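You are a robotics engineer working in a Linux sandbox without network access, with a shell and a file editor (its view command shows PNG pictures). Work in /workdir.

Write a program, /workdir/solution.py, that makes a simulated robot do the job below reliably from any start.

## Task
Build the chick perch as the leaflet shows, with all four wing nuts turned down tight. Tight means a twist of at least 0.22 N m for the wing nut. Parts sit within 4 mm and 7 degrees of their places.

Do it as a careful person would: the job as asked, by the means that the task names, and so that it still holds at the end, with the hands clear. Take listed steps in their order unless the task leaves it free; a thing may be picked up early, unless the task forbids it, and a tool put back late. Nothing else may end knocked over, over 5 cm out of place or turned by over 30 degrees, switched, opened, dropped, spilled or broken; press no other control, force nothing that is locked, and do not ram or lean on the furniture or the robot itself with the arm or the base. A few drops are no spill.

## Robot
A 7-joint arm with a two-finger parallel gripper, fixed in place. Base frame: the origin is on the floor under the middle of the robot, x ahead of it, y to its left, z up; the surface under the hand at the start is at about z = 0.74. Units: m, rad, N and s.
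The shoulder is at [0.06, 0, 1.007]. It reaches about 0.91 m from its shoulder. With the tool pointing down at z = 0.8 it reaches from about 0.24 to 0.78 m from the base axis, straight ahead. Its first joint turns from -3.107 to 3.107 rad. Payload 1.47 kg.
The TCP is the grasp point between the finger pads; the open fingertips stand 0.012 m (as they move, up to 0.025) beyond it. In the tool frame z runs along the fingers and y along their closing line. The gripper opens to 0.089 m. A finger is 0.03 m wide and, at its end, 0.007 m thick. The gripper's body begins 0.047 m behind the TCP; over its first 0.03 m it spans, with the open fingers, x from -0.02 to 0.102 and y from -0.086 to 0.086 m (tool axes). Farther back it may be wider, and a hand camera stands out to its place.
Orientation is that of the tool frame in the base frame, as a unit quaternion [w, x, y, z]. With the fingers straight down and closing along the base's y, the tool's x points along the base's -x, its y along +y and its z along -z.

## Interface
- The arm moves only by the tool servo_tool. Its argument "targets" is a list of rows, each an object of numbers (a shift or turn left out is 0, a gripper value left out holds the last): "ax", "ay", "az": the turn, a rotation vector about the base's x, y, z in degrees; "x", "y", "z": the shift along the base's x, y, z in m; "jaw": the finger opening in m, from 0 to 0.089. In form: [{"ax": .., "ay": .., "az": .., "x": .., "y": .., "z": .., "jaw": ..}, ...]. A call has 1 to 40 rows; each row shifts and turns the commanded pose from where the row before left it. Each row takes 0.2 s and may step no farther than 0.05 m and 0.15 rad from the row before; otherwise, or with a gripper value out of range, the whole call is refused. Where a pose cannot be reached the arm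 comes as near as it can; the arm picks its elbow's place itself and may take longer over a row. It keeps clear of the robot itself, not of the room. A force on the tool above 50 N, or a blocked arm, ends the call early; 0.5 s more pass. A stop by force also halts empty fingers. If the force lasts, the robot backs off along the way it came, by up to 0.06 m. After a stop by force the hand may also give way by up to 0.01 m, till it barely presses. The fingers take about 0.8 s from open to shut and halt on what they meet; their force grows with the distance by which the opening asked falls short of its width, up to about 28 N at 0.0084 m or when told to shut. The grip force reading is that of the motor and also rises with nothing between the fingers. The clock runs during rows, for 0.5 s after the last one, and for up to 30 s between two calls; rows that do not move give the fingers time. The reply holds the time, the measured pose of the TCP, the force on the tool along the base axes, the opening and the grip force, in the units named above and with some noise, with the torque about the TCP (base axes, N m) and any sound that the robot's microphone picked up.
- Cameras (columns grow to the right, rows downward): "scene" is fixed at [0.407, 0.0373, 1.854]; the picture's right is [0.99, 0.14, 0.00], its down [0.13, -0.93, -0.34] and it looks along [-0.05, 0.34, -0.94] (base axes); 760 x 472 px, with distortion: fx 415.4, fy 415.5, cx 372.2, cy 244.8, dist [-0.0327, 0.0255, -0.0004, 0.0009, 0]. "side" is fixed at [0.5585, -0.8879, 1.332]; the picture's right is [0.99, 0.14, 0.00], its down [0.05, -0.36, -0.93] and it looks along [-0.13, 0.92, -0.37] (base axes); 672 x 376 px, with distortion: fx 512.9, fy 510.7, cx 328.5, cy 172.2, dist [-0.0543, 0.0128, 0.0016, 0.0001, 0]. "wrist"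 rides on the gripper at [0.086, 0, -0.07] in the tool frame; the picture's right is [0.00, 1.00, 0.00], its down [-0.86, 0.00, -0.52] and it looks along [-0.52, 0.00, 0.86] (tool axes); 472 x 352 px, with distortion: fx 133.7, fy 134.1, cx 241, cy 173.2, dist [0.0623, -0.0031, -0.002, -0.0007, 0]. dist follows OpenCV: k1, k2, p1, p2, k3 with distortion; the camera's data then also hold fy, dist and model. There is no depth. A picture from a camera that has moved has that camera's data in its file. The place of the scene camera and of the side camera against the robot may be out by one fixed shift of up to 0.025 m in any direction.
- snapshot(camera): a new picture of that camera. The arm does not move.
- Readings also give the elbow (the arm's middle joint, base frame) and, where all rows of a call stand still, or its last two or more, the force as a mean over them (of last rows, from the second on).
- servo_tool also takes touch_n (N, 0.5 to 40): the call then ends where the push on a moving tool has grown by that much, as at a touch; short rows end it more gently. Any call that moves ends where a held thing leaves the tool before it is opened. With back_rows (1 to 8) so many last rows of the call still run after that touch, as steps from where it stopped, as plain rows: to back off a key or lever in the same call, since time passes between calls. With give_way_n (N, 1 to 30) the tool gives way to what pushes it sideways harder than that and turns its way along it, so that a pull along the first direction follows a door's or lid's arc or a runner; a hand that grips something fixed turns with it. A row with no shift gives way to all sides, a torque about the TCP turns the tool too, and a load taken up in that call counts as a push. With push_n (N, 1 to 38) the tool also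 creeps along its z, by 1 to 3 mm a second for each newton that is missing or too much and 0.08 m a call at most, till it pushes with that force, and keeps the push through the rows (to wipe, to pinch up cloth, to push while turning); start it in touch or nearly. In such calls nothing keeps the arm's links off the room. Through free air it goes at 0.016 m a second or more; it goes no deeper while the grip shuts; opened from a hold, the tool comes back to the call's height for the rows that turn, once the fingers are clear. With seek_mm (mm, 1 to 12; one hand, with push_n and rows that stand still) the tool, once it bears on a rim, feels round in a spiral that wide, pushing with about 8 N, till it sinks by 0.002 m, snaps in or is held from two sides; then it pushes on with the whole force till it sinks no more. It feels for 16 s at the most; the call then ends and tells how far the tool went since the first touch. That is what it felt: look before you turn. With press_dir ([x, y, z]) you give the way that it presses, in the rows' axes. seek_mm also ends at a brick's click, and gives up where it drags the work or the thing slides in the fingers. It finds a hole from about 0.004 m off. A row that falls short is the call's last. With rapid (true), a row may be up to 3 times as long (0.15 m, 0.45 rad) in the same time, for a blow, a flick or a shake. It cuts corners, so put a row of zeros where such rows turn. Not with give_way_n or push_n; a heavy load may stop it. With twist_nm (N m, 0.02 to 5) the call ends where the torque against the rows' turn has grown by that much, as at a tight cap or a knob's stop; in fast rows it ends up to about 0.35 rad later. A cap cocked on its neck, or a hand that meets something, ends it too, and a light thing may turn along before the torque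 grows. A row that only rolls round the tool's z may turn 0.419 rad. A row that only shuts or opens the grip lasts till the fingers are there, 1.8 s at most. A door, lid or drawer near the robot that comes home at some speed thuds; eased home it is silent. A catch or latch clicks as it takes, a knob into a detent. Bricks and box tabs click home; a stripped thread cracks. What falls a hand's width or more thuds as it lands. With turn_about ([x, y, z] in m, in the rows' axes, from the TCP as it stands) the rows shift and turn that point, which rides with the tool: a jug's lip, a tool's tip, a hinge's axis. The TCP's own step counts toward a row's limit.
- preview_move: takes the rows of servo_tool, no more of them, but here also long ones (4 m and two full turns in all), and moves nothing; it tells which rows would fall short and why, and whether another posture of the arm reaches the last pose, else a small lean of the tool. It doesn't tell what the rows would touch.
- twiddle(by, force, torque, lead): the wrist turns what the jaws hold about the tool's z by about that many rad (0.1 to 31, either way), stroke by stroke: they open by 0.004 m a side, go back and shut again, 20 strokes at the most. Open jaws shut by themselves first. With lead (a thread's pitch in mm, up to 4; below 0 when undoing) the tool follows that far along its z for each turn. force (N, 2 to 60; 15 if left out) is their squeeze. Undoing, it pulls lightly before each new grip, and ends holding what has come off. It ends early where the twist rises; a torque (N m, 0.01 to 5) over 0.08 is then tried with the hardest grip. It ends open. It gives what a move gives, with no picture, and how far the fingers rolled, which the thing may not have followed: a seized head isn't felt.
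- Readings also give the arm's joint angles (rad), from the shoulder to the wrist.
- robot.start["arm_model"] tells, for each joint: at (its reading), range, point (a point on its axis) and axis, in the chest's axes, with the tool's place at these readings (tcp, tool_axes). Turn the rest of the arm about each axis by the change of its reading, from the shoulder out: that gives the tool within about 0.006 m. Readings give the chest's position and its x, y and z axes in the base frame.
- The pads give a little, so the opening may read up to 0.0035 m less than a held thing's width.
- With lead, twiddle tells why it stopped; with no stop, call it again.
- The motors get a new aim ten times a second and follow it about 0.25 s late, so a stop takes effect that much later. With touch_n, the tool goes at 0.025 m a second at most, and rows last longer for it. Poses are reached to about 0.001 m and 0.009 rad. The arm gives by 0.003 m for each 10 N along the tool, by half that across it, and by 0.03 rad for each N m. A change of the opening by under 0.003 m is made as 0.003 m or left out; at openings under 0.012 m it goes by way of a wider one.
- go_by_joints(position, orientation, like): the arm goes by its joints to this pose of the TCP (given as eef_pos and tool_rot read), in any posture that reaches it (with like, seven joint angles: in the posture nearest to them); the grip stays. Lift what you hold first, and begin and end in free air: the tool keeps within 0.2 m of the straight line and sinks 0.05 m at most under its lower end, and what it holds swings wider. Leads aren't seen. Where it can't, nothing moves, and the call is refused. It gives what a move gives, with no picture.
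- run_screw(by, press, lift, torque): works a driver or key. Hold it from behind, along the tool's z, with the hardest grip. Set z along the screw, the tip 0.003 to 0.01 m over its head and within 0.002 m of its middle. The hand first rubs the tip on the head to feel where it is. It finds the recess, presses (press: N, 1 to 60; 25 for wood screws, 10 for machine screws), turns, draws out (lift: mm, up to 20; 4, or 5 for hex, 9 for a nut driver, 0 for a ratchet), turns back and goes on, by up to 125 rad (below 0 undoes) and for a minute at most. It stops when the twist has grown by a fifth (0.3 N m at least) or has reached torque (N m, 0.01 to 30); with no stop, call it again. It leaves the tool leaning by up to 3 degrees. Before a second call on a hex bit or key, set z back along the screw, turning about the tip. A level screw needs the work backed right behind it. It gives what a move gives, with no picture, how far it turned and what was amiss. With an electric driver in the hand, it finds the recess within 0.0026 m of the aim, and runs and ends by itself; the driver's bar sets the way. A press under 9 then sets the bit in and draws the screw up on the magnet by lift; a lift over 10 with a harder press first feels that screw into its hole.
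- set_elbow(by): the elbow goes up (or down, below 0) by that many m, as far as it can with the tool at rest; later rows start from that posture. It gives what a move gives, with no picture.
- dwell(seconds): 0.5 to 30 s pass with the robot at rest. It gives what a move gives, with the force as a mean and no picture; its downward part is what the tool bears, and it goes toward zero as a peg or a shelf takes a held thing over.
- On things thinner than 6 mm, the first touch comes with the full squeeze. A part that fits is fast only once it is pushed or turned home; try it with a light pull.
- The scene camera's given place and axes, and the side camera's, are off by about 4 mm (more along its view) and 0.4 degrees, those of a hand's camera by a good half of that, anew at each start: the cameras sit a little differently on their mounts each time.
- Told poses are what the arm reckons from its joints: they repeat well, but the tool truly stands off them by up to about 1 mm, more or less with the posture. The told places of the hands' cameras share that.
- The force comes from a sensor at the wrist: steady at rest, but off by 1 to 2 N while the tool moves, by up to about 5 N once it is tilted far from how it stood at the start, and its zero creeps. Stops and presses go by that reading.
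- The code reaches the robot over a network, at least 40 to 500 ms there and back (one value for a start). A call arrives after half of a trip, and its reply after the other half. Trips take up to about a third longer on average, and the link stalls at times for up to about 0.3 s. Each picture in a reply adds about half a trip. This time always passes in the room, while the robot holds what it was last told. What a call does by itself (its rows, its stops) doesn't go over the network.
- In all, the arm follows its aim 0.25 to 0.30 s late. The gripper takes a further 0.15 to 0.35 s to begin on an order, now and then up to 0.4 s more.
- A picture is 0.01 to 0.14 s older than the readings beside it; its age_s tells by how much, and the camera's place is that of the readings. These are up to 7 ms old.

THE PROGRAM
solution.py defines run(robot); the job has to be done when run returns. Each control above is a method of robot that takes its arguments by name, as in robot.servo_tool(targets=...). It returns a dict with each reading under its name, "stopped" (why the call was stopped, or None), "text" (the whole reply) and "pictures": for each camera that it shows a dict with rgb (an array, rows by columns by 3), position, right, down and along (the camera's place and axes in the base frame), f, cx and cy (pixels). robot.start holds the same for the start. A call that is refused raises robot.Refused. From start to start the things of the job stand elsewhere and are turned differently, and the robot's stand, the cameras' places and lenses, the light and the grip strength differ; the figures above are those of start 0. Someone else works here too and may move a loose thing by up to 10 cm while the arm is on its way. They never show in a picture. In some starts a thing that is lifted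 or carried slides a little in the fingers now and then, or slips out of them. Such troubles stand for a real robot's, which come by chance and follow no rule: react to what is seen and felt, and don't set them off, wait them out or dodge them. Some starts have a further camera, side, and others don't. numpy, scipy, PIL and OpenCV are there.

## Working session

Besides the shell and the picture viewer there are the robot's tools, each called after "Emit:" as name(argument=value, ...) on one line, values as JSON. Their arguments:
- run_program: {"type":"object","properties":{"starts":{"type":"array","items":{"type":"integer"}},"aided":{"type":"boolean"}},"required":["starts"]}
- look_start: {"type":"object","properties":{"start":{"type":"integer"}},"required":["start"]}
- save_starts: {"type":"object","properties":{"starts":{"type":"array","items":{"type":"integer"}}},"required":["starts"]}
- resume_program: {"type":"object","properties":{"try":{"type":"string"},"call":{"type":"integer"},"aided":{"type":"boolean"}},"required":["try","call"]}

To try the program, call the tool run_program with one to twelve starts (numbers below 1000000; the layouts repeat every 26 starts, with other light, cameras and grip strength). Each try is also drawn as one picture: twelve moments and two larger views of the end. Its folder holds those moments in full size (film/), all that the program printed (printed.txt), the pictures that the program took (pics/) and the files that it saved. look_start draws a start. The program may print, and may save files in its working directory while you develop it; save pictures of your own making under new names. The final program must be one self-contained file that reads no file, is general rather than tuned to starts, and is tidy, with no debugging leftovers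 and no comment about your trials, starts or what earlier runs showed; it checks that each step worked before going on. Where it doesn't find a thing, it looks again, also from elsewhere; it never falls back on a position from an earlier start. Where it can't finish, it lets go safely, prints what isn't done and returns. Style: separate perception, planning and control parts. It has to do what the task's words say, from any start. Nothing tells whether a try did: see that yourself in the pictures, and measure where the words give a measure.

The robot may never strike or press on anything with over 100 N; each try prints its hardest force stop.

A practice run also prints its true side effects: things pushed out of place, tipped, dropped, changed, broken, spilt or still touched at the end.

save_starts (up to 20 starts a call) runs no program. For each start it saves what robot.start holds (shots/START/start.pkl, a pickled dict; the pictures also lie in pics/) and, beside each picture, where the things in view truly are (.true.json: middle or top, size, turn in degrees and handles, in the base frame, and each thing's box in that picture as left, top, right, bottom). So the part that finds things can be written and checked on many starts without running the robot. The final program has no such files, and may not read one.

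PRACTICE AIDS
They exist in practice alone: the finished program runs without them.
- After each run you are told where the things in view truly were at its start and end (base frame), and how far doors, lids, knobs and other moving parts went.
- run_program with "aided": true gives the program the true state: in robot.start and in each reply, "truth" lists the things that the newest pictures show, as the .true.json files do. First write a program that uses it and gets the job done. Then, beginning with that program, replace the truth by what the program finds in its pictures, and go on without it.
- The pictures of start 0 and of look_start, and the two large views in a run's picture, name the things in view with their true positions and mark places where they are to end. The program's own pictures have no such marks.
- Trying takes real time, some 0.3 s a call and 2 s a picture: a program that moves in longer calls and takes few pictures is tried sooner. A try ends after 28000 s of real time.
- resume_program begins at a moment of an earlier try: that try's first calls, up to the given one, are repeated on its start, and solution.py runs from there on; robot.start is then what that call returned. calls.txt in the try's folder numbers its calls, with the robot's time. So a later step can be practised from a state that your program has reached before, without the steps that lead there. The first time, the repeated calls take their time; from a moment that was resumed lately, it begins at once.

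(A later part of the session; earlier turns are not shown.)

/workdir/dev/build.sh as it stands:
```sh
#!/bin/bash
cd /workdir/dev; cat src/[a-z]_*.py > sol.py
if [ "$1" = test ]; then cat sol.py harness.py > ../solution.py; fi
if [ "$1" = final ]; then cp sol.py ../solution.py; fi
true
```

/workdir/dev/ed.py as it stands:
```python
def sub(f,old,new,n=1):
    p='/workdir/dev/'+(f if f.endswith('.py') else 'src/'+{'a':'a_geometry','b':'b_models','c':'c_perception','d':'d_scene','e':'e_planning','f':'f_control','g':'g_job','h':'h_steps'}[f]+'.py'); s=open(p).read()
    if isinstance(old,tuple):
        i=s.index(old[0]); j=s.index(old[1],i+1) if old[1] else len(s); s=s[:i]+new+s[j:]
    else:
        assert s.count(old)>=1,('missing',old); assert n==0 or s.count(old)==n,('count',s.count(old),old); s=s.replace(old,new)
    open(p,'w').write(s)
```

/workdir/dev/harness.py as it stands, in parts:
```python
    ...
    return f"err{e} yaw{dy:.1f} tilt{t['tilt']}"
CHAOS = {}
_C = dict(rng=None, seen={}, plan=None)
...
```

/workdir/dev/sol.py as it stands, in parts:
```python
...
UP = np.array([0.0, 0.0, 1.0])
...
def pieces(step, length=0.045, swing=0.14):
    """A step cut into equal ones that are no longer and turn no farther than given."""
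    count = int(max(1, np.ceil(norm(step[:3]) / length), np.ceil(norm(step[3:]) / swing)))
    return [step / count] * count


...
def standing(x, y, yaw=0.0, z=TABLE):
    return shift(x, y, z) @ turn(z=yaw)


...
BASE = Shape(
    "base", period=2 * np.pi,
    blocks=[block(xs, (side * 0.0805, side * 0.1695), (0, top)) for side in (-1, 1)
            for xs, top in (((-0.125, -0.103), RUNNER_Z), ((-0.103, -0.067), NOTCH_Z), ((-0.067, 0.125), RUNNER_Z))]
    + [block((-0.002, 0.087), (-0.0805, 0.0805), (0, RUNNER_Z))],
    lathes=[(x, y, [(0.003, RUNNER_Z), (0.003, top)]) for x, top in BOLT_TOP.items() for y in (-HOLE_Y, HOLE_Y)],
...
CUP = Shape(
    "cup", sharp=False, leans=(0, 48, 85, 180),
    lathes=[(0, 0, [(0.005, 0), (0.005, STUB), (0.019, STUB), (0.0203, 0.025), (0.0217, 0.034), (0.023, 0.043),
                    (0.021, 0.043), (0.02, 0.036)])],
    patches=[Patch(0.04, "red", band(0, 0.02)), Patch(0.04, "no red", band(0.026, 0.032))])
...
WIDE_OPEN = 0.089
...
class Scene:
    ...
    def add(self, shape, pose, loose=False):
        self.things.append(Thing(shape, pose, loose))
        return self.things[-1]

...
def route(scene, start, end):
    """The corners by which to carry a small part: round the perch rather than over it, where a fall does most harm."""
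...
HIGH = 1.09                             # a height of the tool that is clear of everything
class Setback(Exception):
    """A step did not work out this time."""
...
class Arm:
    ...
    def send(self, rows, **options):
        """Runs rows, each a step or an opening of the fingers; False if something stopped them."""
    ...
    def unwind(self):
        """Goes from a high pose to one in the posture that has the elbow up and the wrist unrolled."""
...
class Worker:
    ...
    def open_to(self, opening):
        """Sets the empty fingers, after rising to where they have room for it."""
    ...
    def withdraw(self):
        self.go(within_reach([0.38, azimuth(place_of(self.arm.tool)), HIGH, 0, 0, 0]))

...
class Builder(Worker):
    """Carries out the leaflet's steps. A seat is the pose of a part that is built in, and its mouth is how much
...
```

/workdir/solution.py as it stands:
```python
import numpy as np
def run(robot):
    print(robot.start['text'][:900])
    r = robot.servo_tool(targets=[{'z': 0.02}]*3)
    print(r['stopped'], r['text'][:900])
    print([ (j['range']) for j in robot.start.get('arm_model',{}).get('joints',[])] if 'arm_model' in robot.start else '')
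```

```bash
cd /workdir/dev; ./build.sh final; python3 - <<'EOF'
import cv2,numpy as np
ims=[cv2.imread(f'/workdir/runs/056_start539/pics/{n}_wrist.png')[:275] for n in (614,617,624,631,634,641,649,652,659)]
cv2.imwrite('/workdir/v/a.png',np.vstack([np.hstack(ims[i:i+3]) for i in (0,3,6)]))
EOF
sed -n '939,978p;1056,1150p' sol.py
```

```text
def plainest(shape, pose):
    """Of the poses in which a thing looks the same, the one that is simplest to plan with."""
    pose = pose @ shift(*shape.middle)
    (x, y, z), away = place_of(pose), away_at(place_of(pose))
    if shape in (SPACER, *RAILS) and pose[:3, 2] @ (UP - 0.2 * away) < 0:
        pose = pose @ turn(x=np.pi)
    if is_upright(shape, pose):
        pose = standing(x, y, yaw_of(pose), z)
    elif shape.period == 0:
        level = np.cross(UP, pose[:3, 2] - 0.001 * away)
        pose = standing(x, y, np.arctan2(level[1], level[0]), z) @ turn(x=lean_of(pose))
    return pose @ shift(*-shape.middle)


def refitted(shape, pose, views, things, spread, **options):
    """A fit, after which a rail that lies flat is put right along itself."""
    pose, score = fit(shape, pose, views, things, spread, **options)
    return Sighting(slid(pose, views).pose if shape in RAILS and lean_of(pose) < 0.5 else pose, score)


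def refined(shape, pose, views, things):
    """A sighting of a thing at rest, fitted to the views from a first guess."""
    twist = min(0.15, 0.004 / shape.radius)
    if is_upright(shape, pose):
        return refitted(shape, pose, views, things, (0.004, 0.004, 0.0005, 0, 0, twist * (shape.period > 0)))
    return refitted(shape, pose, views, things, (0.003, 0.003, 0.0007, 0.03, 0.03, twist),
                    pivot=shift(*apply(pose, shape.middle)))


def refined_in_hand(shape, pose, view, things, slide):
    """The pose of a held thing, which may have slid so far down the pads or, if it is long, swung in them."""
    pads = view.tool @ shift(z=fingertip(view.gap) - 0.008)
    pads[:3, 2] = way_out(view.tool)
    pads[:3, 0] = np.cross(pads[:3, 1], pads[:3, 2])
    spread = {**dict.fromkeys(RAILS, (0.001, 0.0004, slide, 0.005, 0.03, 0.005)),
              PEG: (0.0005, 0.0002, slide, 0.04, 0.06, 0),
              MIRROR: (0.0005, 0.0002, slide, 0, 0.015, 0)}.get(shape, (0.0005, 0.0002, slide, 0, 0, 0))
    return refitted(shape, pose, [view], things, spread, reaches=(5, 3, 2, 1.5), pivot=pads).pose


    def sightings(self, shape, views, middle, span, apart_from, foot=TABLE, most=1):
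        """Poses of an upright shape that none of the given things accounts for, the likeliest first."""
        found, taken = [], list(apart_from)
        rough = (LEAFLET, ROBOT_FOOT) if shape is NUT else (LEAFLET, ROBOT_FOOT, HOLDER)
        covers = [thing for thing in taken if thing.shape not in rough]
        for pose, score in spot(shape, views, middle, span, covers, foot, cell_for(shape), most=60):
            core = apply(pose, [0, 0, 0.8 * shape.height])
            on_table = self.within_table(apply(pose, shape.core)).min() > -0.03
            if score > LEAST_SCORE[shape] and on_table and distances(core[None], taken)[0] > 0.002:
                pose, match = refined(shape, pose, views, apart_from) if shape in KIT else (pose, 1)
                if match > LEAST_MATCH:
                    found.append(Sighting(pose, score * match))
                    taken.append(Thing(shape, pose))
            if len(found) > most + 2:
                break
        return sorted(found, key=lambda sighting: -sighting.score)[:most]

    def find_holder(self, views):
        """Finds the holder, which shows by the cup and the mirror in it and keeps both square; False if it does not."""
        guess, score = spot(HOLDER, views, self.middle, 0.7, self.things, cell=cell_for(HOLDER))[0]
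        if score < LEAST_SCORE[HOLDER]:
            return False
        cup, mirror = (place_of(refined(shape, guess @ socket, views, self.things).pose)
                       for shape, socket in SOCKETS.items())
        guess = standing(*cup[:2], np.arctan2(mirror[0] - cup[0], cup[1] - mirror[1]))
        parts = [self.add(shape, guess @ socket, loose=True) for shape, socket in SOCKETS.items()]
        holder = self.add(HOLDER, fit(HOLDER, guess, views, self.things, (0.001, 0.001, 0, 0, 0, 0.03)).pose)
        for thing, place in zip(parts, (cup, mirror)):
            thing.pose = standing(*place[:2], yaw_of(holder.pose), place[2])
        return True

    def take_stock(self, views):
        """Finds the parts of the kit that stand on the table; those that do not show count as lost."""
        for shape, count in KIT.items():
            if shape not in SOCKETS:
                for pose, _ in self.sightings(shape, views, self.middle, 0.7, self.things, most=count):
                    self.add(shape, pose, loose=True)
        for shape, count in KIT.items():
            for _ in range(count - len(self.loose(shape))):
                self.add(shape, standing(*self.middle[:2], z=TABLE - shape.height), loose=True).lose()

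    def touches(self, thing):
        return distances(apply(thing.pose, thing.shape.skin), self.known(thing)).min() < 0.004

    def check(self, thing, view):
        """Brings a loose thing's pose up to date from a close view; if it is not there, it is lost."""
        shape, others = thing.shape, self.known(thing)
        if is_upright(shape, thing.pose):
            for pose, score in self.sightings(shape, [view], thing.place, 0.02, others, thing.place[2]):
                if score > CLOSE_SCORE:
                    twist = yaw_of(pose) - yaw_of(thing.pose)
                    twist = (twist + shape.period / 2) % shape.period - shape.period / 2 if shape.period else 0.0
                    thing.pose = shift(*place_of(pose) - thing.place) @ thing.pose @ turn(z=twist)
                    return
        if thing.astray:
            thing.pose = refined(shape, thing.pose, [view], others).pose
        if not (thing.astray and shows(thing, view, others)):
            thing.lose()

    def gone_from(self, view):
        """The loose things near the camera at whose places a view shows nothing but the cloth."""
        gone = []
        for thing in self.known():
            if thing.loose and norm((thing.place - place_of(view.camera))[:2]) < 0.16:
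                bare, seen = bare_share(thing, view, self.known(thing))
                if seen > 0.5 and bare > (0.92 if thing.shape in SHINY else 0.7):
                    gone.append(thing)
        return gone

    def search(self, thing, views, point, span=0.22):
        """The best sighting of a lost thing near a point, however it may lie."""
        shape, others = thing.shape, self.known(thing)
        clues = [Clues(view, others, self.within_table) for view in views]
        under_rails = [other for other in others if other.loose or other.shape is not STAINED_RAIL]
        found = [search(shape, clues, things, point, span) for things in (others, under_rails)]
        for foot in feet_of(shape):
            for pose, _ in self.sightings(shape, views, point, span, others, foot):
                score = likeness(shape, pose[None, :3, :3], apply(pose, shape.middle)[None], clues)[0]
                found.append(Sighting(pose, 1.2 * score))
        pose, score = best_of(found)
        if shape in RAILS:
            pose = aligned(shape, pose, views, others)
        return Sighting(plainest(shape, refined(shape, plainest(shape, pose), views, others).pose), score)

    def built_at(self, shape, x, y):
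        """The part of a kind that is built in at a place on the base, or None."""
        place = apply(self.base.pose, [x, y, 0])
        near = (thing for thing in self.built if norm((thing.place - place)[:2]) < 0.02)
        return next((thing for thing in near if thing.shape is shape), None)

    def over_seat(self, thing, seat, height, views, doubt=0.0):
        """The best sighting of a part at its seat or, if it scores more by doubt, up to some height over it."""
        twists = range(0, 180, 15) if thing.shape is NUT else (0,)
        spread = (0.0015, 0.0015, 0.002, 0, 0, 0.05)
```

View /workdir/v/a.png

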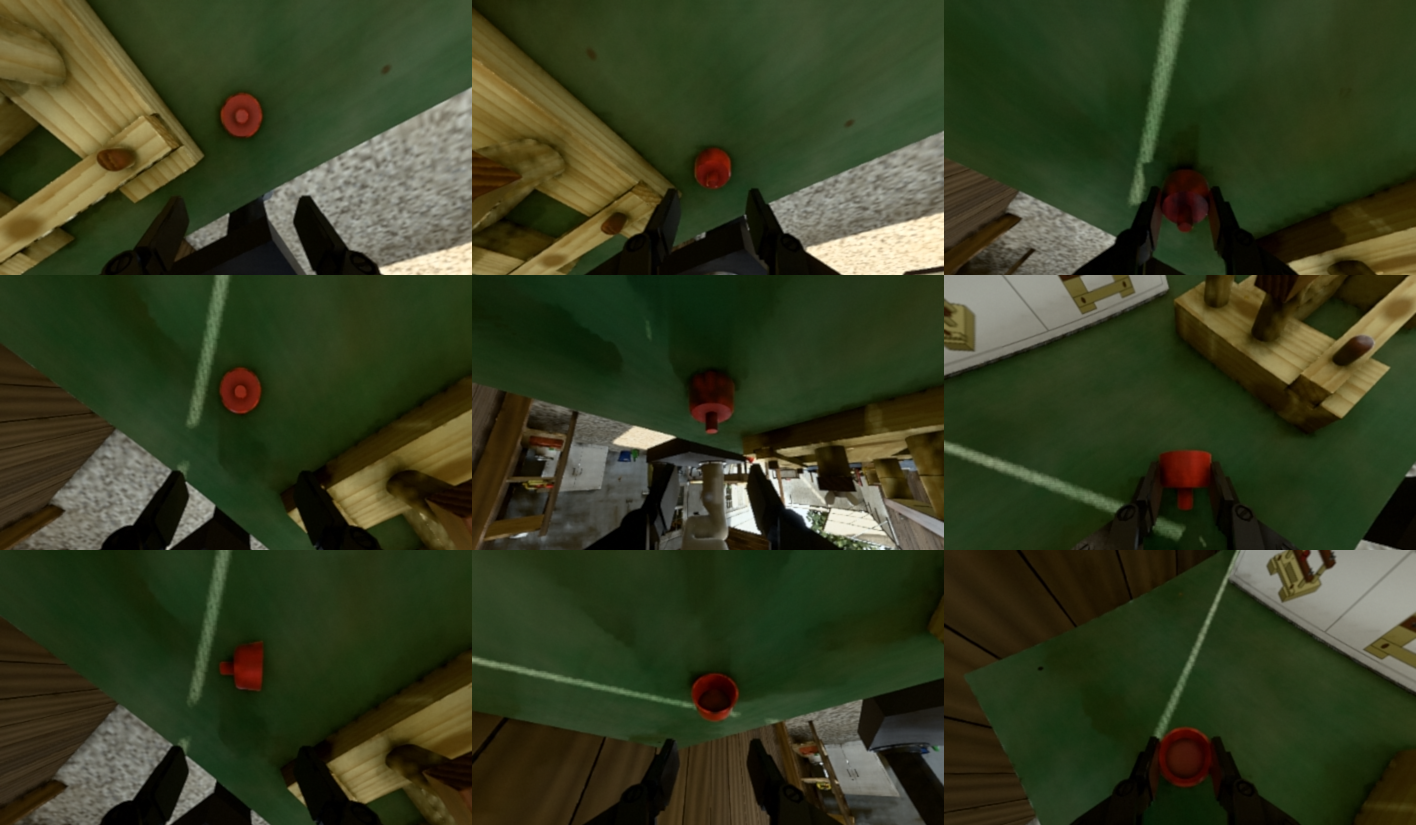

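```bash
cd /workdir/dev; awk '/^def wrist_of|^def wrist|^STRETCH/{p=1} p{print} /^def clearance/{if(p) exit}' src/e_planning.py | head -48; awk '/^def legs|^def polar_way|Evenly timed radii/{p=1} p{print} /^def viewpoint/{if(p) exit}' src/e_planning.py
```

```text
STRETCH = 0.644                         # the farthest that the wrist is taken from the shoulder
EASY_REACH = 0.68                       # the fingers can point straight down so far from the shoulder
ROOMY = 0.006                           # more clearance than this is no better for a grasp
TIGHT = 0.0012
TRAVEL_ROOM = 0.015
STRIDE = np.array([0.03, 0.05, 0.03, 0.11, 0.09, 0.09])        # the most that a polar pose changes in one row
RING = ((-0.145, 0), (-0.145, -0.2), (FRONT_X, -0.225), (REAR_X, -0.225), (0.17, -0.2),     # points round the base
        (0.17, 0), (0.17, 0.2), (REAR_X, 0.225), (FRONT_X, 0.225), (-0.145, 0.2))
ROLLING_ROOM = 0.15                     # a round part that topples may roll so far
CARRY_HEIGHT = 0.062                    # clear of any part that stands on the table, wherever that may be


def stretch(tool):
    """The way from the shoulder to the wrist for a tool pose."""
    axis = tool[:3, 2]
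    flange = place_of(tool) - 0.247 * axis - SHOULDER
    across = flange - (flange @ axis) * axis
    return flange - 0.076 * across / norm(across)


def in_reach(tool):
    wrist = stretch(tool)
    return norm(wrist) <= STRETCH and norm(wrist[:2]) >= 0.13 and abs(to_polar(tool)[3]) <= ROLL_LIMIT


def within_reach(polar):
    """The tool pose for a polar pose, drawn in or pushed out as far as the arm needs."""
    polar = np.array(polar)
    for _ in range(150):
        wrist = stretch(from_polar(polar))
        if norm(wrist) > STRETCH + 0.002:
            polar[0] -= 0.003
        elif norm(wrist[:2]) < 0.129 or polar[0] < 0.19:
            polar[0] += 0.003
        else:
            break
    return from_polar(polar)


def tops_of(things):
    return np.vstack([apply(thing.pose, thing.shape.tops) for thing in things])


def room(tool, points, things, grounded=True):
    """How far the hand, given as points that ride on the tool, stays from the things; 0 if it meets the table."""
    points = apply(tool, points)
    least = distances(points, things, grounded=grounded).min() if points[:, 2].min() > TABLE + TIGHT else 0.0
    if least > 0:                       # a bolt or a corner could stand in between the points
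    """Evenly timed radii and azimuths on a way by corners."""
    marks = np.cumsum(np.r_[0, abs(np.diff(corners, axis=0) / STRIDE[:2]).max(1)])
    return np.stack([np.interp(np.linspace(0, marks[-1], count), marks, column) for column in corners.T], 1)


def route(scene, start, end):
    """The corners by which to carry a small part: round the perch rather than over it, where a fall does most harm."""
    rails = [thing for thing in scene.built if thing.shape is STAINED_RAIL]
    posts = (scene.base.pose @ shift(*at) @ turn(x=np.pi) for at in RING)
    first, *ring, last = (to_polar(pose)[:2] for pose in (start, *posts, end))

    def harm(corners):
        radii, bearings = along(np.array([first, *corners, last]), 80).T
        points = np.c_[SHOULDER[:2] + radii[:, None] * np.c_[np.cos(bearings), np.sin(bearings)], 0 * radii + TABLE]
        weights = (1 + 15 * ramp(distances(points, rails, 0.07), 0.07, 0.03)
                   + 2 * ramp(distances(points, scene.things), 0.03, 0.01)
                   + 40 * ramp(scene.within_table(points), 0.075, 0.02) + 40 * (abs(radii - 0.46) > 0.26))
        return weights[1:] @ norm(np.diff(points, axis=0), axis=1)

    return min(([ring[(entry + sense * step) % len(ring)] for step in range(count)]
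                for count, entry, sense in product(range(6 if rails else 1), range(len(ring)), (1, -1))), key=harm)


def travel(start, end, points, things, low, by=()):
    """A clear way for points on the tool: up, round the robot or by some corners, and down, as lists of poses.

    A low way is for a load: it keeps just over the loose parts, and rises only where something stands higher.
    """
    def count(first, last):
        return int(np.ceil(abs(last - first) / STRIDE[:len(first)] - 0.05).max())

    def leg(first, last):
        return [within_reach(polar) for polar in np.linspace(first, last, count(first, last) + 1)[1:]]

    first, last, fine = to_polar(start), to_polar(end), 4
    relief = Relief(things, TABLE + CARRY_HEIGHT, TRAVEL_ROOM)
    corners = np.array([first[:2], *by, last[:2]])
    polars = np.linspace(first, last, fine * max(1, count(first, last), sum(map(count, corners, corners[1:]))) + 1)
    polars[:, :2] = along(corners, len(polars))
    apart = abs(np.subtract.outer(*[np.arange(len(polars))] * 2)) / fine
    needs = np.full(len(polars), TABLE if low else max(first[2], last[2]))
    needs[[0, -1]] = np.maximum(needs[0], (first[2], last[2]))
    for _ in range(6):
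        polars[:, 2] = np.minimum((needs - 0.025 * np.maximum(apart - 1, 0)).max(1), 1.17)
        lacks = np.array([relief.lack(apply(within_reach(polar), points)).max() for polar in polars])
        if lacks.max() < 0.001:
            break
        needs = np.where(lacks > 0, np.maximum(needs, polars[:, 2] + lacks), needs)
    legs = [leg(first, polars[0]), [within_reach(polar) for polar in polars[fine::fine]], leg(polars[-1], last)]
    legs = [poses for poses in legs if poses]
    legs[-1][-1] = end
    return legs


def viewpoint(eye, points, things):
```

```bash
cd /workdir/dev; cat > e1.py <<'EOF'
from ed import sub
sub('f', '''        """Goes from a high pose to one in the posture that has the elbow up and the wrist unrolled."""
        self.send([*pieces(np.r_[max(0.0, HIGH - self.height) * UP, 0, 0, 0]), WIDE_OPEN])
''', '''        """Rises as far as it can, and goes on into the posture that has the elbow up and the wrist unrolled."""
        if not self.send(pieces(np.r_[max(0.0, HIGH - self.height) * UP, 0, 0, 0], 0.03)):
            raise Setback("the arm has met something")
''')
sub('g', '''        for _ in range(3):
            by = route(''', '''        for attempt in range(3):
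            if attempt == 2 and not roughly:            # the arm's posture may be what holds it back
                arm.unwind()
            by = route(''')
sub('g', '''        arm.unwind()
        views = []
''', '''        arm.unwind()
        self.open_to(WIDE_OPEN)
        views = []
''')
sub('g', '''            self.withdraw()
            if not self.held:
                arm.unwind()
            if isinstance''', '''            self.withdraw()
            arm.unwind()
            if isinstance''')
EOF
python3 e1.py; ./build.sh; cat sol.py > ../solution.py; cat >> ../solution.py <<'EOF'

def run(robot):
    b = Builder(robot); a = b.arm
    call = a.call
    def c2(control, **k):
        r = call(control, **k); print(control[:6], len(k.get('targets', [])), np.round(r['eef_pos'], 3), np.round(r['joint angles'], 2), r['finger_gap'], r['stopped'], [l[:70] for l in r['text'].split('\n') if 'short' in l]); return r
    a.call = c2
    if a.gap < 0.06:
        b.held = b.scene.add(CUP, a.tool, loose=True); b.grip = np.eye(4); b.width = a.gap; b.scene.base = b.scene.add(BASE, standing(0.465, 0.05)); b.scene.table = (standing(0.5, 0.1), np.array([0.3, 0.6]))
    b.withdraw()
    print('done')
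EOF
```

```text
(no output)
```

Emit:
resume_program(try="056_start539", call=609, aided=true)

```text
start 539: the program ran to its end; ended at 1453 s after 7 calls; force stops 0; side effects: none; picture: runs/059_start539/film.png
truly, at the start (base frame, m): pale rail middle [0.455, 0.287, 0.749], turned -5.0 degrees; stained rail middle [0.481, 0.37, 0.749], turned -4.0 degrees; stained rail middle [0.468, 0.487, 0.749], turned -176.0 degrees; round spacer middle [0.491, -0.309, 0.762], turned -100.0 degrees; round spacer middle [0.307, -0.292, 0.762], turned 35.0 degrees; round spacer middle [0.404, -0.298, 0.762], turned -154.0 degrees; round spacer middle [0.641, -0.235, 0.762], turned 161.0 degrees; round spacer middle [0.288, -0.192, 0.762], turned -160.0 degrees; round spacer middle [0.456, -0.402, 0.762], turned 77.0 degrees; wooden peg middle [0.327, -0.371, 0.767], turned -79.0 degrees; wooden peg middle [0.646, 0.041, 0.767], turned -26.0 degrees; treat cup middle [0.565, -0.3, 0.784], turned -90.0 degrees; small mirror middle [0.565, -0.375, 0.806], turned 0.0 degrees; wing nut middle [0.373, -0.236, 0.75], turned 61.0 degrees; wing nut middle [0.391, -0.168, 0.75], turned 63.0 degrees; wing nut middle [0.297, 0.036, 0.75], turned -169.0 degrees
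truly, at the end (base frame, m): pale rail middle [0.381, 0.049, 0.779], turned 90.0 degrees; stained rail middle [0.464, 0.05, 0.832], turned 90.0 degrees; stained rail middle [0.55, 0.05, 0.877], turned -90.0 degrees; round spacer middle [0.55, 0.176, 0.845], turned -70.0 degrees; round spacer middle [0.465, -0.075, 0.8], turned 50.0 degrees; round spacer middle [0.55, 0.176, 0.8], turned -87.0 degrees; round spacer middle [0.551, -0.075, 0.845], turned 161.0 degrees; round spacer middle [0.465, 0.175, 0.8], turned -84.0 degrees; round spacer middle [0.551, -0.075, 0.8], turned 109.0 degrees; wooden peg middle [0.38, 0.174, 0.779], turned 12.0 degrees; wooden peg middle [0.381, -0.076, 0.779], turned -47.0 degrees; treat cup middle [0.394, 0.374, 0.761], turned 157.0 degrees; small mirror middle [0.565, -0.375, 0.806], turned 0.0 degrees; wing nut middle [0.551, -0.075, 0.897], turned -64.0 degrees; wing nut middle [0.549, 0.175, 0.897], turned -37.0 degrees; wing nut middle [0.466, -0.075, 0.852], turned -67.0 degrees
servo_ 23 [0.386 0.364 1.072] [ 3.06  0.7  -2.25  2.49  1.34  0.44 -0.97] 0.0889 None ['out of reach, approached as far as the arm can: row 9 (row 9: the arm ']
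set_el 0 [0.386 0.364 1.071] [ 3.06  0.7  -2.25  2.49  1.34  0.44 -0.97] 0.0889 None []
servo_ 15 [0.386 0.364 1.071] [ 3.06  0.7  -2.25  2.49  1.34  0.44 -0.97] 0.0889 None ['out of reach, approached as far as the arm can: row 1 (row 1: the arm ']
set_el 0 [0.386 0.364 1.071] [ 3.06  0.7  -2.25  2.49  1.34  0.44 -0.97] 0.0889 None []
servo_ 1 [0.386 0.364 1.071] [ 3.06  0.7  -2.25  2.49  1.34  0.44 -0.97] 0.0889 None ['out of reach, approached as far as the arm can: row 1 (row 1: the arm ']
go_by_ 0 [0.327 0.298 1.09 ] [ 0.81 -0.27  0.03  1.96  0.01  1.44 -0.01] 0.0889 None []
servo_ 3 [0.314 0.283 1.09 ] [ 0.81 -0.33  0.03  2.02  0.01  1.45 -0.  ] 0.0889 None []
done
```

Emit:
resume_program(try="056_start539", call=602, aided=true)

```text
start 539: the program ran to its end; ended at 1435 s after 2 calls; force stops 0; side effects: perch cup is still touched; picture: runs/060_start539/film.png
truly, at the start (base frame, m): pale rail middle [0.455, 0.287, 0.749], turned -5.0 degrees; stained rail middle [0.481, 0.37, 0.749], turned -4.0 degrees; stained rail middle [0.468, 0.487, 0.749], turned -176.0 degrees; round spacer middle [0.491, -0.309, 0.762], turned -100.0 degrees; round spacer middle [0.307, -0.292, 0.762], turned 35.0 degrees; round spacer middle [0.404, -0.298, 0.762], turned -154.0 degrees; round spacer middle [0.641, -0.235, 0.762], turned 161.0 degrees; round spacer middle [0.288, -0.192, 0.762], turned -160.0 degrees; round spacer middle [0.456, -0.402, 0.762], turned 77.0 degrees; wooden peg middle [0.327, -0.371, 0.767], turned -79.0 degrees; wooden peg middle [0.646, 0.041, 0.767], turned -26.0 degrees; treat cup middle [0.565, -0.3, 0.784], turned -90.0 degrees; small mirror middle [0.565, -0.375, 0.806], turned 0.0 degrees; wing nut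 middle [0.373, -0.236, 0.75], turned 61.0 degrees; wing nut middle [0.391, -0.168, 0.75], turned 63.0 degrees; wing nut middle [0.297, 0.036, 0.75], turned -169.0 degrees
truly, at the end (base frame, m): pale rail middle [0.381, 0.049, 0.779], turned 90.0 degrees; stained rail middle [0.464, 0.05, 0.832], turned 90.0 degrees; stained rail middle [0.55, 0.05, 0.877], turned -90.0 degrees; round spacer middle [0.55, 0.176, 0.845], turned -70.0 degrees; round spacer middle [0.465, -0.075, 0.8], turned 50.0 degrees; round spacer middle [0.55, 0.176, 0.8], turned -87.0 degrees; round spacer middle [0.551, -0.075, 0.845], turned 161.0 degrees; round spacer middle [0.465, 0.175, 0.8], turned -84.0 degrees; round spacer middle [0.551, -0.075, 0.8], turned 109.0 degrees; wooden peg middle [0.38, 0.174, 0.779], turned 12.0 degrees; wooden peg middle [0.381, -0.076, 0.779], turned -47.0 degrees; treat cup middle [0.307, 0.277, 1.067], turned 147.0 degrees; small mirror middle [0.565, -0.375, 0.806], turned 0.0 degrees; wing nut middle [0.551, -0.075, 0.897], turned -64.0 degrees; wing nut middle [0.549, 0.175, 0.897], turned -37.0 degrees; wing nut middle [0.466, -0.075, 0.852], turned -67.0 degrees
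servo_ 16 [0.313 0.283 1.09 ] [ 2.69  0.68 -2.25  1.99  0.52  1.61 -0.5 ] 0.044 None []
set_el 0 [0.314 0.283 1.089] [ 2.98  0.51 -2.38  2.01  0.34  1.51 -0.33] 0.044 None []
done
```

```bash
cd /workdir/dev; sed -i "s/^CHAOS = .*/CHAOS = {'cup': (1, 1), 'mirror': (1, 1), 'peg': (2, 1)}/" harness.py; cat >> harness.py <<'EOF'
EOF
grep -n "^def run" -A14 harness.py | head -30; python3 - <<'EOF'
s=open('/workdir/dev/harness.py').read()
if '_realprint' not in s:
    s=s.replace("CHAOS = {", "_realprint = print\ndef print(*a, **k):\n    if not (a and str(a[0]).startswith('While')): _realprint(*a, **k)\nCHAOS = {",1)
    open('/workdir/dev/harness.py','w').write(s)
EOF
./build.sh test; python3 -c "import ast;ast.parse(open('/workdir/solution.py').read())"
```

```text
99:def run(robot):
100-    t0 = _time.process_time()
101-    try: _run(_Proxy(robot))
102-    except Exception: L(_tb.format_exc()); print(_tb.format_exc()[-700:])
103-    print('cpu %.0f s, views %d, calls %d' % (_time.process_time() - t0, _S['n'], _S['calls']))
```

Emit:
run_program(starts=[470,471,472,473,474,475,476,477], aided=true)

```text
start 470: the program ran to its end; ended at 4319 s after 1749 calls; force stops 0; side effects: perch cup on the floor; picture: runs/061_start470/film.png
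truly, at the start (base frame, m): pale rail middle [0.154, 0.6, 0.749], turned 46.0 degrees; stained rail middle [0.092, 0.653, 0.749], turned 37.0 degrees; stained rail middle [0.005, 0.741, 0.749], turned -133.0 degrees; round spacer middle [0.504, 0.098, 0.762], turned -56.0 degrees; round spacer middle [0.697, 0.083, 0.762], turned 48.0 degrees; round spacer middle [0.36, 0.191, 0.762], turned 48.0 degrees; round spacer middle [0.434, 0.114, 0.762], turned -122.0 degrees; round spacer middle [0.277, 0.201, 0.762], turned -34.0 degrees; round spacer middle [0.515, -0.003, 0.762], turned 143.0 degrees; wooden peg middle [0.707, 0.139, 0.767], turned -46.0 degrees; wooden peg middle [0.585, 0.348, 0.767], turned -29.0 degrees; treat cup middle [0.612, 0.258, 0.784], turned -45.0 degrees; small mirror middle [0.665, 0.205, 0.806], turned 45.0 degrees; wing nut middle [0.596, 0.056, 0.75], turned -107.0 degrees; wing nut middle [0.563, 0.191, 0.75], turned -32.0 degrees; wing nut middle [0.515, 0.267, 0.75], turned 78.0 degrees
truly, at the end (base frame, m): pale rail middle [0.233, 0.374, 0.779], turned 135.0 degrees; stained rail middle [0.295, 0.435, 0.832], turned 135.0 degrees; stained rail middle [0.355, 0.494, 0.877], turned 135.0 degrees; round spacer middle [0.442, 0.406, 0.845], turned -28.0 degrees; round spacer middle [0.266, 0.582, 0.845], turned 121.0 degrees; round spacer middle [0.207, 0.523, 0.8], turned 92.0 degrees; round spacer middle [0.266, 0.583, 0.8], turned -56.0 degrees; round spacer middle [0.383, 0.346, 0.8], turned -18.0 degrees; round spacer middle [0.443, 0.405, 0.8], turned -177.0 degrees; wooden peg middle [0.321, 0.286, 0.779], turned -19.0 degrees; wooden peg middle [0.146, 0.463, 0.779], turned 9.0 degrees; treat cup middle [0.179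, -0.242, 0.018], turned 84.0 degrees; small mirror middle [0.665, 0.205, 0.806], turned 45.0 degrees; wing nut middle [0.442, 0.405, 0.897], turned -20.0 degrees; wing nut middle [0.266, 0.583, 0.897], turned -169.0 degrees; wing nut middle [0.206, 0.523, 0.852], turned -180.0 degrees
drop peg
#139 peg slipped out of fingers
drop cup
#555 cup slipped out of fingers
#714 cup is not to be seen
#879 cup is not to be seen
#1045 cup is not to be seen
#1217 cup is no longer where it was
#1392 cup is not to be seen
#1570 cup is not to be seen
#1744 cup is not to be seen
Stopped. Not done: put the cup in the front rail; put the mirror in the rear rail.
cpu 921 s, views 688, calls 1749

start 471: the program ran to its end; ended at 799 s after 275 calls; force stops 0; side effects: none; picture: runs/061_start471/film.png
truly, at the start (base frame, m): pale rail middle [0.076, 0.606, 0.749], turned 39.0 degrees; stained rail middle [0.034, 0.705, 0.749], turned 45.0 degrees; stained rail middle [-0.068, 0.759, 0.749], turned 47.0 degrees; round spacer middle [0.425, 0.121, 0.762], turned -102.0 degrees; round spacer middle [0.316, 0.225, 0.762], turned -70.0 degrees; round spacer middle [0.753, 0.302, 0.762], turned 103.0 degrees; round spacer middle [0.443, 0.546, 0.762], turned -75.0 degrees; round spacer middle [0.541, 0.116, 0.762], turned 31.0 degrees; round spacer middle [0.649, 0.155, 0.762], turned -71.0 degrees; wooden peg middle [0.332, 0.634, 0.767], turned 6.0 degrees; wooden peg middle [0.562, 0.19, 0.767], turned 160.0 degrees; treat cup middle [0.576, 0.293, 0.784], turned -45.0 degrees; small mirror middle [0.629, 0.24, 0.806], turned 45.0 degrees; wing nut middle [0.481, 0.598, 0.75], turned -170.0 degrees; wing nut middle [0.585, 0.393, 0.75], turned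 -179.0 degrees; wing nut middle [0.678, 0.264, 0.75], turned -138.0 degrees
truly, at the end (base frame, m): pale rail middle [0.198, 0.41, 0.779], turned 135.0 degrees; stained rail middle [0.034, 0.705, 0.749], turned 45.0 degrees; stained rail middle [-0.068, 0.759, 0.749], turned 47.0 degrees; round spacer middle [0.425, 0.121, 0.762], turned -102.0 degrees; round spacer middle [0.316, 0.225, 0.762], turned -70.0 degrees; round spacer middle [0.753, 0.302, 0.762], turned 103.0 degrees; round spacer middle [0.443, 0.546, 0.762], turned -75.0 degrees; round spacer middle [0.541, 0.116, 0.762], turned 31.0 degrees; round spacer middle [0.649, 0.155, 0.762], turned -71.0 degrees; wooden peg middle [0.187, 0.472, 0.748], turned -57.0 degrees; wooden peg middle [0.287, 0.322, 0.779], turned -151.0 degrees; treat cup middle [0.576, 0.293, 0.784], turned -45.0 degrees; small mirror middle [0.629, 0.24, 0.806], turned 45.0 degrees; wing nut middle [0.481, 0.598, 0.75], turned -170.0 degrees; wing nut middle [0.585, 0.393, 0.75], turned -179.0 degrees; wing nut middle [0.678, 0.264, 0.75], turned -138.0 degrees
drop peg
#147 peg slipped out of fingers
#174 peg cannot be got at
#190 peg cannot be got at
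#206 peg cannot be got at
#222 peg cannot be got at
#238 peg cannot be got at
#254 peg cannot be got at
#270 peg cannot be got at
Stopped. Not done: set the left peg; put the first rear right spacer on its bolt; put the first rear left spacer on its bolt; put the front right spacer on its bolt; put the front left spacer on its bolt; put the second rear right spacer on its bolt; put the second rear left spacer on its bolt; put the front stained rail on its bolts; put the rear stained rail on its bolts; turn the front right wing nut down tight; turn the front left wing nut down tight; turn the rear right wing nut down tight; turn the rear left wing nut down tight; put the cup in the front rail; put the mirror in the rear rail.
cpu 754 s, views 93, calls 275

start 472: the program ran to its end; ended at 2169 s after 925 calls; force stops 0; side effects: none; picture: runs/061_start472/film.png
truly, at the start (base frame, m): pale rail middle [0.497, 0.333, 0.749], turned -5.0 degrees; stained rail middle [0.489, 0.433, 0.749], turned -6.0 degrees; stained rail middle [0.512, 0.57, 0.749], turned -159.0 degrees; round spacer middle [0.344, -0.082, 0.762], turned 173.0 degrees; round spacer middle [0.557, -0.149, 0.762], turned -94.0 degrees; round spacer middle [0.405, -0.215, 0.762], turned 51.0 degrees; round spacer middle [0.337, 0.126, 0.762], turned 108.0 degrees; round spacer middle [0.819, -0.253, 0.762], turned -88.0 degrees; round spacer middle [0.435, -0.105, 0.762], turned 177.0 degrees; wooden peg middle [0.466, -0.291, 0.767], turned -1.0 degrees; wooden peg middle [0.679, 0.079, 0.767], turned -67.0 degrees; treat cup middle [0.615, -0.25, 0.784], turned -90.0 degrees; small mirror middle [0.615, -0.325, 0.806], turned 0.0 degrees; wing nut middle [0.491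, -0.178, 0.75], turned -61.0 degrees; wing nut middle [0.401, -0.321, 0.75], turned 142.0 degrees; wing nut middle [0.683, -0.285, 0.75], turned 25.0 degrees
truly, at the end (base frame, m): pale rail middle [0.43, 0.1, 0.779], turned 90.0 degrees; stained rail middle [0.515, 0.101, 0.832], turned 91.0 degrees; stained rail middle [0.599, 0.101, 0.877], turned 90.0 degrees; round spacer middle [0.601, -0.024, 0.8], turned 165.0 degrees; round spacer middle [0.599, 0.226, 0.8], turned -59.0 degrees; round spacer middle [0.515, -0.025, 0.8], turned 47.0 degrees; round spacer middle [0.515, 0.225, 0.8], turned 107.0 degrees; round spacer middle [0.599, 0.226, 0.845], turned -43.0 degrees; round spacer middle [0.601, -0.024, 0.845], turned -123.0 degrees; wooden peg middle [0.431, -0.025, 0.779], turned 17.0 degrees; wooden peg middle [0.429, 0.224, 0.779], turned -36.0 degrees; treat cup middle [0.514, 0.101, 0.846], turned -45.0 degrees; small mirror middle [0.6, 0.101, 0.913], turned 90.0 degrees; wing nut middle [0.514, 0.225, 0.852], turned 148.0 degrees; wing nut middle [0.515, -0.025, 0.852], turned -62.0 degrees; wing nut middle [0.6, -0.024, 0.897], turned 121.0 degrees
drop peg
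#112 peg slipped out of fingers
#509 wing nut slipped out of fingers
drop cup
#671 cup slipped out of fingers
drop mirror
#750 mirror slipped out of fingers
The chick perch is built.
cpu 304 s, views 262, calls 925

start 473: the program ran to its end; ended at 3163 s after 1175 calls; force stops 0; side effects: none; picture: runs/061_start473/film.png
truly, at the start (base frame, m): pale rail middle [0.435, 0.384, 0.749], turned -6.0 degrees; stained rail middle [0.46, 0.453, 0.749], turned 0.0 degrees; stained rail middle [0.46, 0.553, 0.749], turned 10.0 degrees; round spacer middle [0.415, -0.07, 0.762], turned 95.0 degrees; round spacer middle [0.409, -0.233, 0.762], turned -117.0 degrees; round spacer middle [0.655, -0.29, 0.762], turned -17.0 degrees; round spacer middle [0.665, -0.001, 0.762], turned 154.0 degrees; round spacer middle [0.294, -0.251, 0.762], turned 98.0 degrees; round spacer middle [0.429, -0.305, 0.762], turned -125.0 degrees; wooden peg middle [0.672, -0.159, 0.767], turned 111.0 degrees; wooden peg middle [0.519, -0.108, 0.767], turned -167.0 degrees; treat cup middle [0.565, -0.2, 0.784], turned -90.0 degrees; small mirror middle [0.565, -0.275, 0.806], turned 0.0 degrees; wing nut middle [0.587, -0.352, 0.75], turned -15.0 degrees; wing nut middle [0.277, 0.101, 0.75], turned 23.0 degrees; wing nut middle [0.328, -0.062, 0.75], turned -10.0 degrees
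truly, at the end (base frame, m): pale rail middle [0.38, 0.15, 0.779], turned 90.0 degrees; stained rail middle [0.551, 0.148, 0.877], turned 90.0 degrees; stained rail middle [0.466, 0.149, 0.832], turned 90.0 degrees; round spacer middle [0.466, 0.273, 0.8], turned 139.0 degrees; round spacer middle [0.465, 0.023, 0.8], turned -56.0 degrees; round spacer middle [0.55, 0.024, 0.845], turned 13.0 degrees; round spacer middle [0.55, 0.024, 0.8], turned 155.0 degrees; round spacer middle [0.551, 0.273, 0.8], turned 168.0 degrees; round spacer middle [0.551, 0.273, 0.845], turned -49.0 degrees; wooden peg middle [0.38, 0.025, 0.779], turned 124.0 degrees; wooden peg middle [0.381, 0.275, 0.779], turned -129.0 degrees; treat cup middle [0.465, 0.148, 0.846], turned -16.0 degrees; small mirror middle [0.551, 0.148, 0.913], turned 90.0 degrees; wing nut middle [0.551, 0.274, 0.897], turned 148.0 degrees; wing nut middle [0.466, 0.274, 0.852], turned 155.0 degrees; wing nut middle [0.55, 0.024, 0.897], turned 127.0 degrees
drop peg
#147 peg slipped out of fingers
#263 peg cannot be taken squarely
#580 wing nut cannot be got at
drop cup
#917 cup slipped out of fingers
drop mirror
#968 mirror slipped out of fingers
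The chick perch is built.
cpu 935 s, views 363, calls 1175

start 474: the program ran to its end; ended at 1958 s after 900 calls; force stops 0; side effects: none; picture: runs/061_start474/film.png
truly, at the start (base frame, m): pale rail middle [0.483, 0.321, 0.749], turned -1.0 degrees; stained rail middle [0.514, 0.416, 0.749], turned -11.0 degrees; stained rail middle [0.519, 0.553, 0.749], turned -162.0 degrees; round spacer middle [0.422, -0.404, 0.762], turned 169.0 degrees; round spacer middle [0.291, 0.105, 0.762], turned 85.0 degrees; round spacer middle [0.32, -0.287, 0.762], turned 117.0 degrees; round spacer middle [0.343, -0.357, 0.762], turned 168.0 degrees; round spacer middle [0.714, 0.076, 0.762], turned -170.0 degrees; round spacer middle [0.353, -0.133, 0.762], turned -33.0 degrees; wooden peg middle [0.62, -0.087, 0.767], turned -138.0 degrees; wooden peg middle [0.546, -0.423, 0.767], turned -111.0 degrees; treat cup middle [0.565, -0.25, 0.784], turned -90.0 degrees; small mirror middle [0.565, -0.325, 0.806], turned 0.0 degrees; wing nut middle [0.367, -0.198, 0.75], turned -112.0 degrees; wing nut middle [0.436, -0.267, 0.75], turned 24.0 degrees; wing nut middle [0.291, -0.039, 0.75], turned 130.0 degrees
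truly, at the end (base frame, m): pale rail middle [0.379, 0.099, 0.779], turned 90.0 degrees; stained rail middle [0.464, 0.1, 0.832], turned 90.0 degrees; stained rail middle [0.549, 0.1, 0.877], turned 90.0 degrees; round spacer middle [0.55, 0.224, 0.8], turned -107.0 degrees; round spacer middle [0.465, 0.224, 0.8], turned 84.0 degrees; round spacer middle [0.549, -0.026, 0.8], turned 168.0 degrees; round spacer middle [0.549, -0.026, 0.845], turned -138.0 degrees; round spacer middle [0.551, 0.224, 0.845], turned -139.0 degrees; round spacer middle [0.463, -0.026, 0.8], turned -34.0 degrees; wooden peg middle [0.38, 0.225, 0.779], turned -92.0 degrees; wooden peg middle [0.379, -0.026, 0.779], turned -14.0 degrees; treat cup middle [0.464, 0.1, 0.846], turned 134.0 degrees; small mirror middle [0.549, 0.099, 0.913], turned 90.0 degrees; wing nut middle [0.55, 0.224, 0.897], turned 141.0 degrees; wing nut middle [0.548, -0.026, 0.897], turned 120.0 degrees; wing nut middle [0.465, 0.224, 0.852], turned -31.0 degrees
drop peg
#125 peg slipped out of fingers
#412 wing nut slipped out of fingers
drop cup
#584 cup slipped out of fingers
#696 cup does not go in
drop mirror
#781 mirror slipped out of fingers
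#802 arm has met something
The chick perch is built.
cpu 167 s, views 216, calls 900

start 475: the program ran to its end; ended at 1967 s after 891 calls; force stops 0; side effects: none; picture: runs/061_start475/film.png
truly, at the start (base frame, m): pale rail middle [0.419, 0.439, 0.749], turned -1.0 degrees; stained rail middle [0.446, 0.51, 0.749], turned -3.0 degrees; stained rail middle [0.491, 0.583, 0.749], turned -179.0 degrees; round spacer middle [0.417, -0.012, 0.762], turned -172.0 degrees; round spacer middle [0.335, -0.163, 0.762], turned 15.0 degrees; round spacer middle [0.36, -0.093, 0.762], turned 147.0 degrees; round spacer middle [0.521, -0.01, 0.762], turned -30.0 degrees; round spacer middle [0.692, 0.146, 0.762], turned -14.0 degrees; round spacer middle [0.302, 0.089, 0.762], turned -107.0 degrees; wooden peg middle [0.788, -0.128, 0.767], turned -32.0 degrees; wooden peg middle [0.371, -0.301, 0.767], turned -175.0 degrees; treat cup middle [0.565, -0.15, 0.784], turned -90.0 degrees; small mirror middle [0.565, -0.225, 0.806], turned 0.0 degrees; wing nut middle [0.498, -0.176, 0.75], turned -77.0 degrees; wing nut middle [0.634, -0.145, 0.75], turned 14.0 degrees; wing nut middle [0.648, 0.087, 0.75], turned 163.0 degrees
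truly, at the end (base frame, m): pale rail middle [0.378, 0.2, 0.779], turned 90.0 degrees; stained rail middle [0.464, 0.202, 0.832], turned 90.0 degrees; stained rail middle [0.549, 0.201, 0.877], turned 90.0 degrees; round spacer middle [0.465, 0.326, 0.8], turned -87.0 degrees; round spacer middle [0.549, 0.076, 0.8], turned 63.0 degrees; round spacer middle [0.549, 0.326, 0.8], turned -161.0 degrees; round spacer middle [0.549, 0.326, 0.845], turned -138.0 degrees; round spacer middle [0.549, 0.076, 0.845], turned 107.0 degrees; round spacer middle [0.464, 0.076, 0.8], turned -93.0 degrees; wooden peg middle [0.379, 0.326, 0.779], turned 30.0 degrees; wooden peg middle [0.379, 0.075, 0.779], turned -47.0 degrees; treat cup middle [0.464, 0.201, 0.846], turned 15.0 degrees; small mirror middle [0.549, 0.2, 0.913], turned -90.0 degrees; wing nut middle [0.549, 0.325, 0.897], turned 155.0 degrees; wing nut middle [0.549, 0.075, 0.897], turned 130.0 degrees; wing nut middle [0.464, 0.075, 0.852], turned -47.0 degrees
drop peg
#117 peg slipped out of fingers
#349 spacer is stuck
#463 wing nut slipped out of fingers
#521 fingers did not close well on wing nut
#645 wing nut slipped out of fingers
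#670 wing nut slipped out of fingers
drop cup
#731 cup slipped out of fingers
drop mirror
#830 mirror slipped out of fingers
The chick perch is built.
cpu 172 s, views 223, calls 891

start 476: the program ran to its end; ended at 3966 s after 1763 calls; force stops 0; side effects: perch cup on the floor; picture: runs/061_start476/film.png
truly, at the start (base frame, m): pale rail middle [0.212, 0.531, 0.749], turned 49.0 degrees; stained rail middle [0.118, 0.583, 0.749], turned 55.0 degrees; stained rail middle [0.018, 0.651, 0.749], turned 41.0 degrees; round spacer middle [0.653, 0.094, 0.762], turned -97.0 degrees; round spacer middle [0.651, 0.435, 0.762], turned 118.0 degrees; round spacer middle [0.841, 0.239, 0.762], turned 19.0 degrees; round spacer middle [0.641, -0.074, 0.762], turned -88.0 degrees; round spacer middle [0.484, 0.042, 0.762], turned -134.0 degrees; round spacer middle [0.496, 0.127, 0.762], turned -25.0 degrees; wooden peg middle [0.554, 0.095, 0.767], turned 169.0 degrees; wooden peg middle [0.618, 0.194, 0.767], turned -12.0 degrees; treat cup middle [0.682, 0.187, 0.784], turned -45.0 degrees; small mirror middle [0.735, 0.134, 0.806], turned 45.0 degrees; wing nut middle [0.577, 0.426, 0.75], turned -118.0 degrees; wing nut middle [0.283, 0.217, 0.75], turned -20.0 degrees; wing nut middle [0.721, 0.038, 0.75], turned 176.0 degrees
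truly, at the end (base frame, m): pale rail middle [0.305, 0.305, 0.779], turned 135.0 degrees; stained rail middle [0.365, 0.365, 0.832], turned 135.0 degrees; stained rail middle [0.426, 0.426, 0.877], turned 135.0 degrees; round spacer middle [0.277, 0.454, 0.8], turned -23.0 degrees; round spacer middle [0.513, 0.337, 0.845], turned 107.0 degrees; round spacer middle [0.337, 0.514, 0.845], turned 64.0 degrees; round spacer middle [0.453, 0.277, 0.8], turned -67.0 degrees; round spacer middle [0.336, 0.513, 0.8], turned -77.0 degrees; round spacer middle [0.514, 0.337, 0.8], turned -17.0 degrees; wooden peg middle [0.392, 0.217, 0.779], turned -179.0 degrees; wooden peg middle [0.216, 0.393, 0.779], turned -177.0 degrees; treat cup middle [1.226, 0.23, 0.018], turned 4.0 degrees; small mirror middle [0.735, 0.134, 0.806], turned 45.0 degrees; wing nut middle [0.276, 0.453, 0.852], turned 8.0 degrees; wing nut middle [0.513, 0.336, 0.897], turned 159.0 degrees; wing nut middle [0.453, 0.276, 0.852], turned -18.0 degrees
drop peg
#111 peg slipped out of fingers
#486 wing nut is no longer where it was
drop cup
#558 cup slipped out of fingers
#721 cup is not to be seen
#893 cup is no longer where it was
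#1071 cup is no longer where it was
#1239 cup is not to be seen
#1398 cup is not to be seen
#1580 cup is no longer where it was
#1758 cup is not to be seen
Stopped. Not done: put the cup in the front rail; put the mirror in the rear rail.
cpu 897 s, views 667, calls 1763

start 477: the program ran to its end; ended at 3996 s after 1649 calls; force stops 0; side effects: perch cup on the floor; picture: runs/061_start477/film.png
truly, at the start (base frame, m): pale rail middle [0.485, 0.439, 0.749], turned -5.0 degrees; stained rail middle [0.51, 0.503, 0.749], turned 0.0 degrees; stained rail middle [0.488, 0.639, 0.749], turned 5.0 degrees; round spacer middle [0.327, -0.005, 0.762], turned -79.0 degrees; round spacer middle [0.453, -0.29, 0.762], turned -86.0 degrees; round spacer middle [0.491, -0.113, 0.762], turned 120.0 degrees; round spacer middle [0.573, -0.351, 0.762], turned -164.0 degrees; round spacer middle [0.401, -0.155, 0.762], turned -26.0 degrees; round spacer middle [0.471, -0.016, 0.762], turned -146.0 degrees; wooden peg middle [0.583, -0.294, 0.767], turned -141.0 degrees; wooden peg middle [0.679, 0.005, 0.767], turned 65.0 degrees; treat cup middle [0.615, -0.15, 0.784], turned -90.0 degrees; small mirror middle [0.615, -0.225, 0.806], turned 0.0 degrees; wing nut middle [0.375, -0.244, 0.75], turned 142.0 degrees; wing nut middle [0.677, 0.091, 0.75], turned -56.0 degrees; wing nut middle [0.722, -0.218, 0.75], turned 144.0 degrees
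truly, at the end (base frame, m): pale rail middle [0.43, 0.2, 0.779], turned 90.0 degrees; stained rail middle [0.515, 0.2, 0.832], turned 90.0 degrees; stained rail middle [0.6, 0.2, 0.877], turned -90.0 degrees; round spacer middle [0.516, 0.074, 0.8], turned -49.0 degrees; round spacer middle [0.601, 0.325, 0.845], turned -26.0 degrees; round spacer middle [0.601, 0.325, 0.8], turned 165.0 degrees; round spacer middle [0.516, 0.325, 0.8], turned -105.0 degrees; round spacer middle [0.601, 0.075, 0.845], turned 19.0 degrees; round spacer middle [0.601, 0.075, 0.8], turned -66.0 degrees; wooden peg middle [0.431, 0.325, 0.779], turned -50.0 degrees; wooden peg middle [0.43, 0.075, 0.779], turned -21.0 degrees; treat cup middle [0.137, 0.096, 0.064], turned -69.0 degrees; small mirror middle [0.615, -0.225, 0.806], turned 0.0 degrees; wing nut middle [0.515, 0.075, 0.852], turned -47.0 degrees; wing nut middle [0.6, 0.325, 0.897], turned 153.0 degrees; wing nut middle [0.515, 0.325, 0.852], turned -29.0 degrees
drop peg
#109 peg slipped out of fingers
drop cup
#591 cup slipped out of fingers
#735 cup is not to be seen
#891 cup is not to be seen
#1034 cup is not to be seen
#1175 cup is not to be seen
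#1325 cup is not to be seen
#1485 cup is no longer where it was
#1644 cup is not to be seen
Stopped. Not done: put the cup in the front rail; put the mirror in the rear rail.
cpu 814 s, views 625, calls 1649
```

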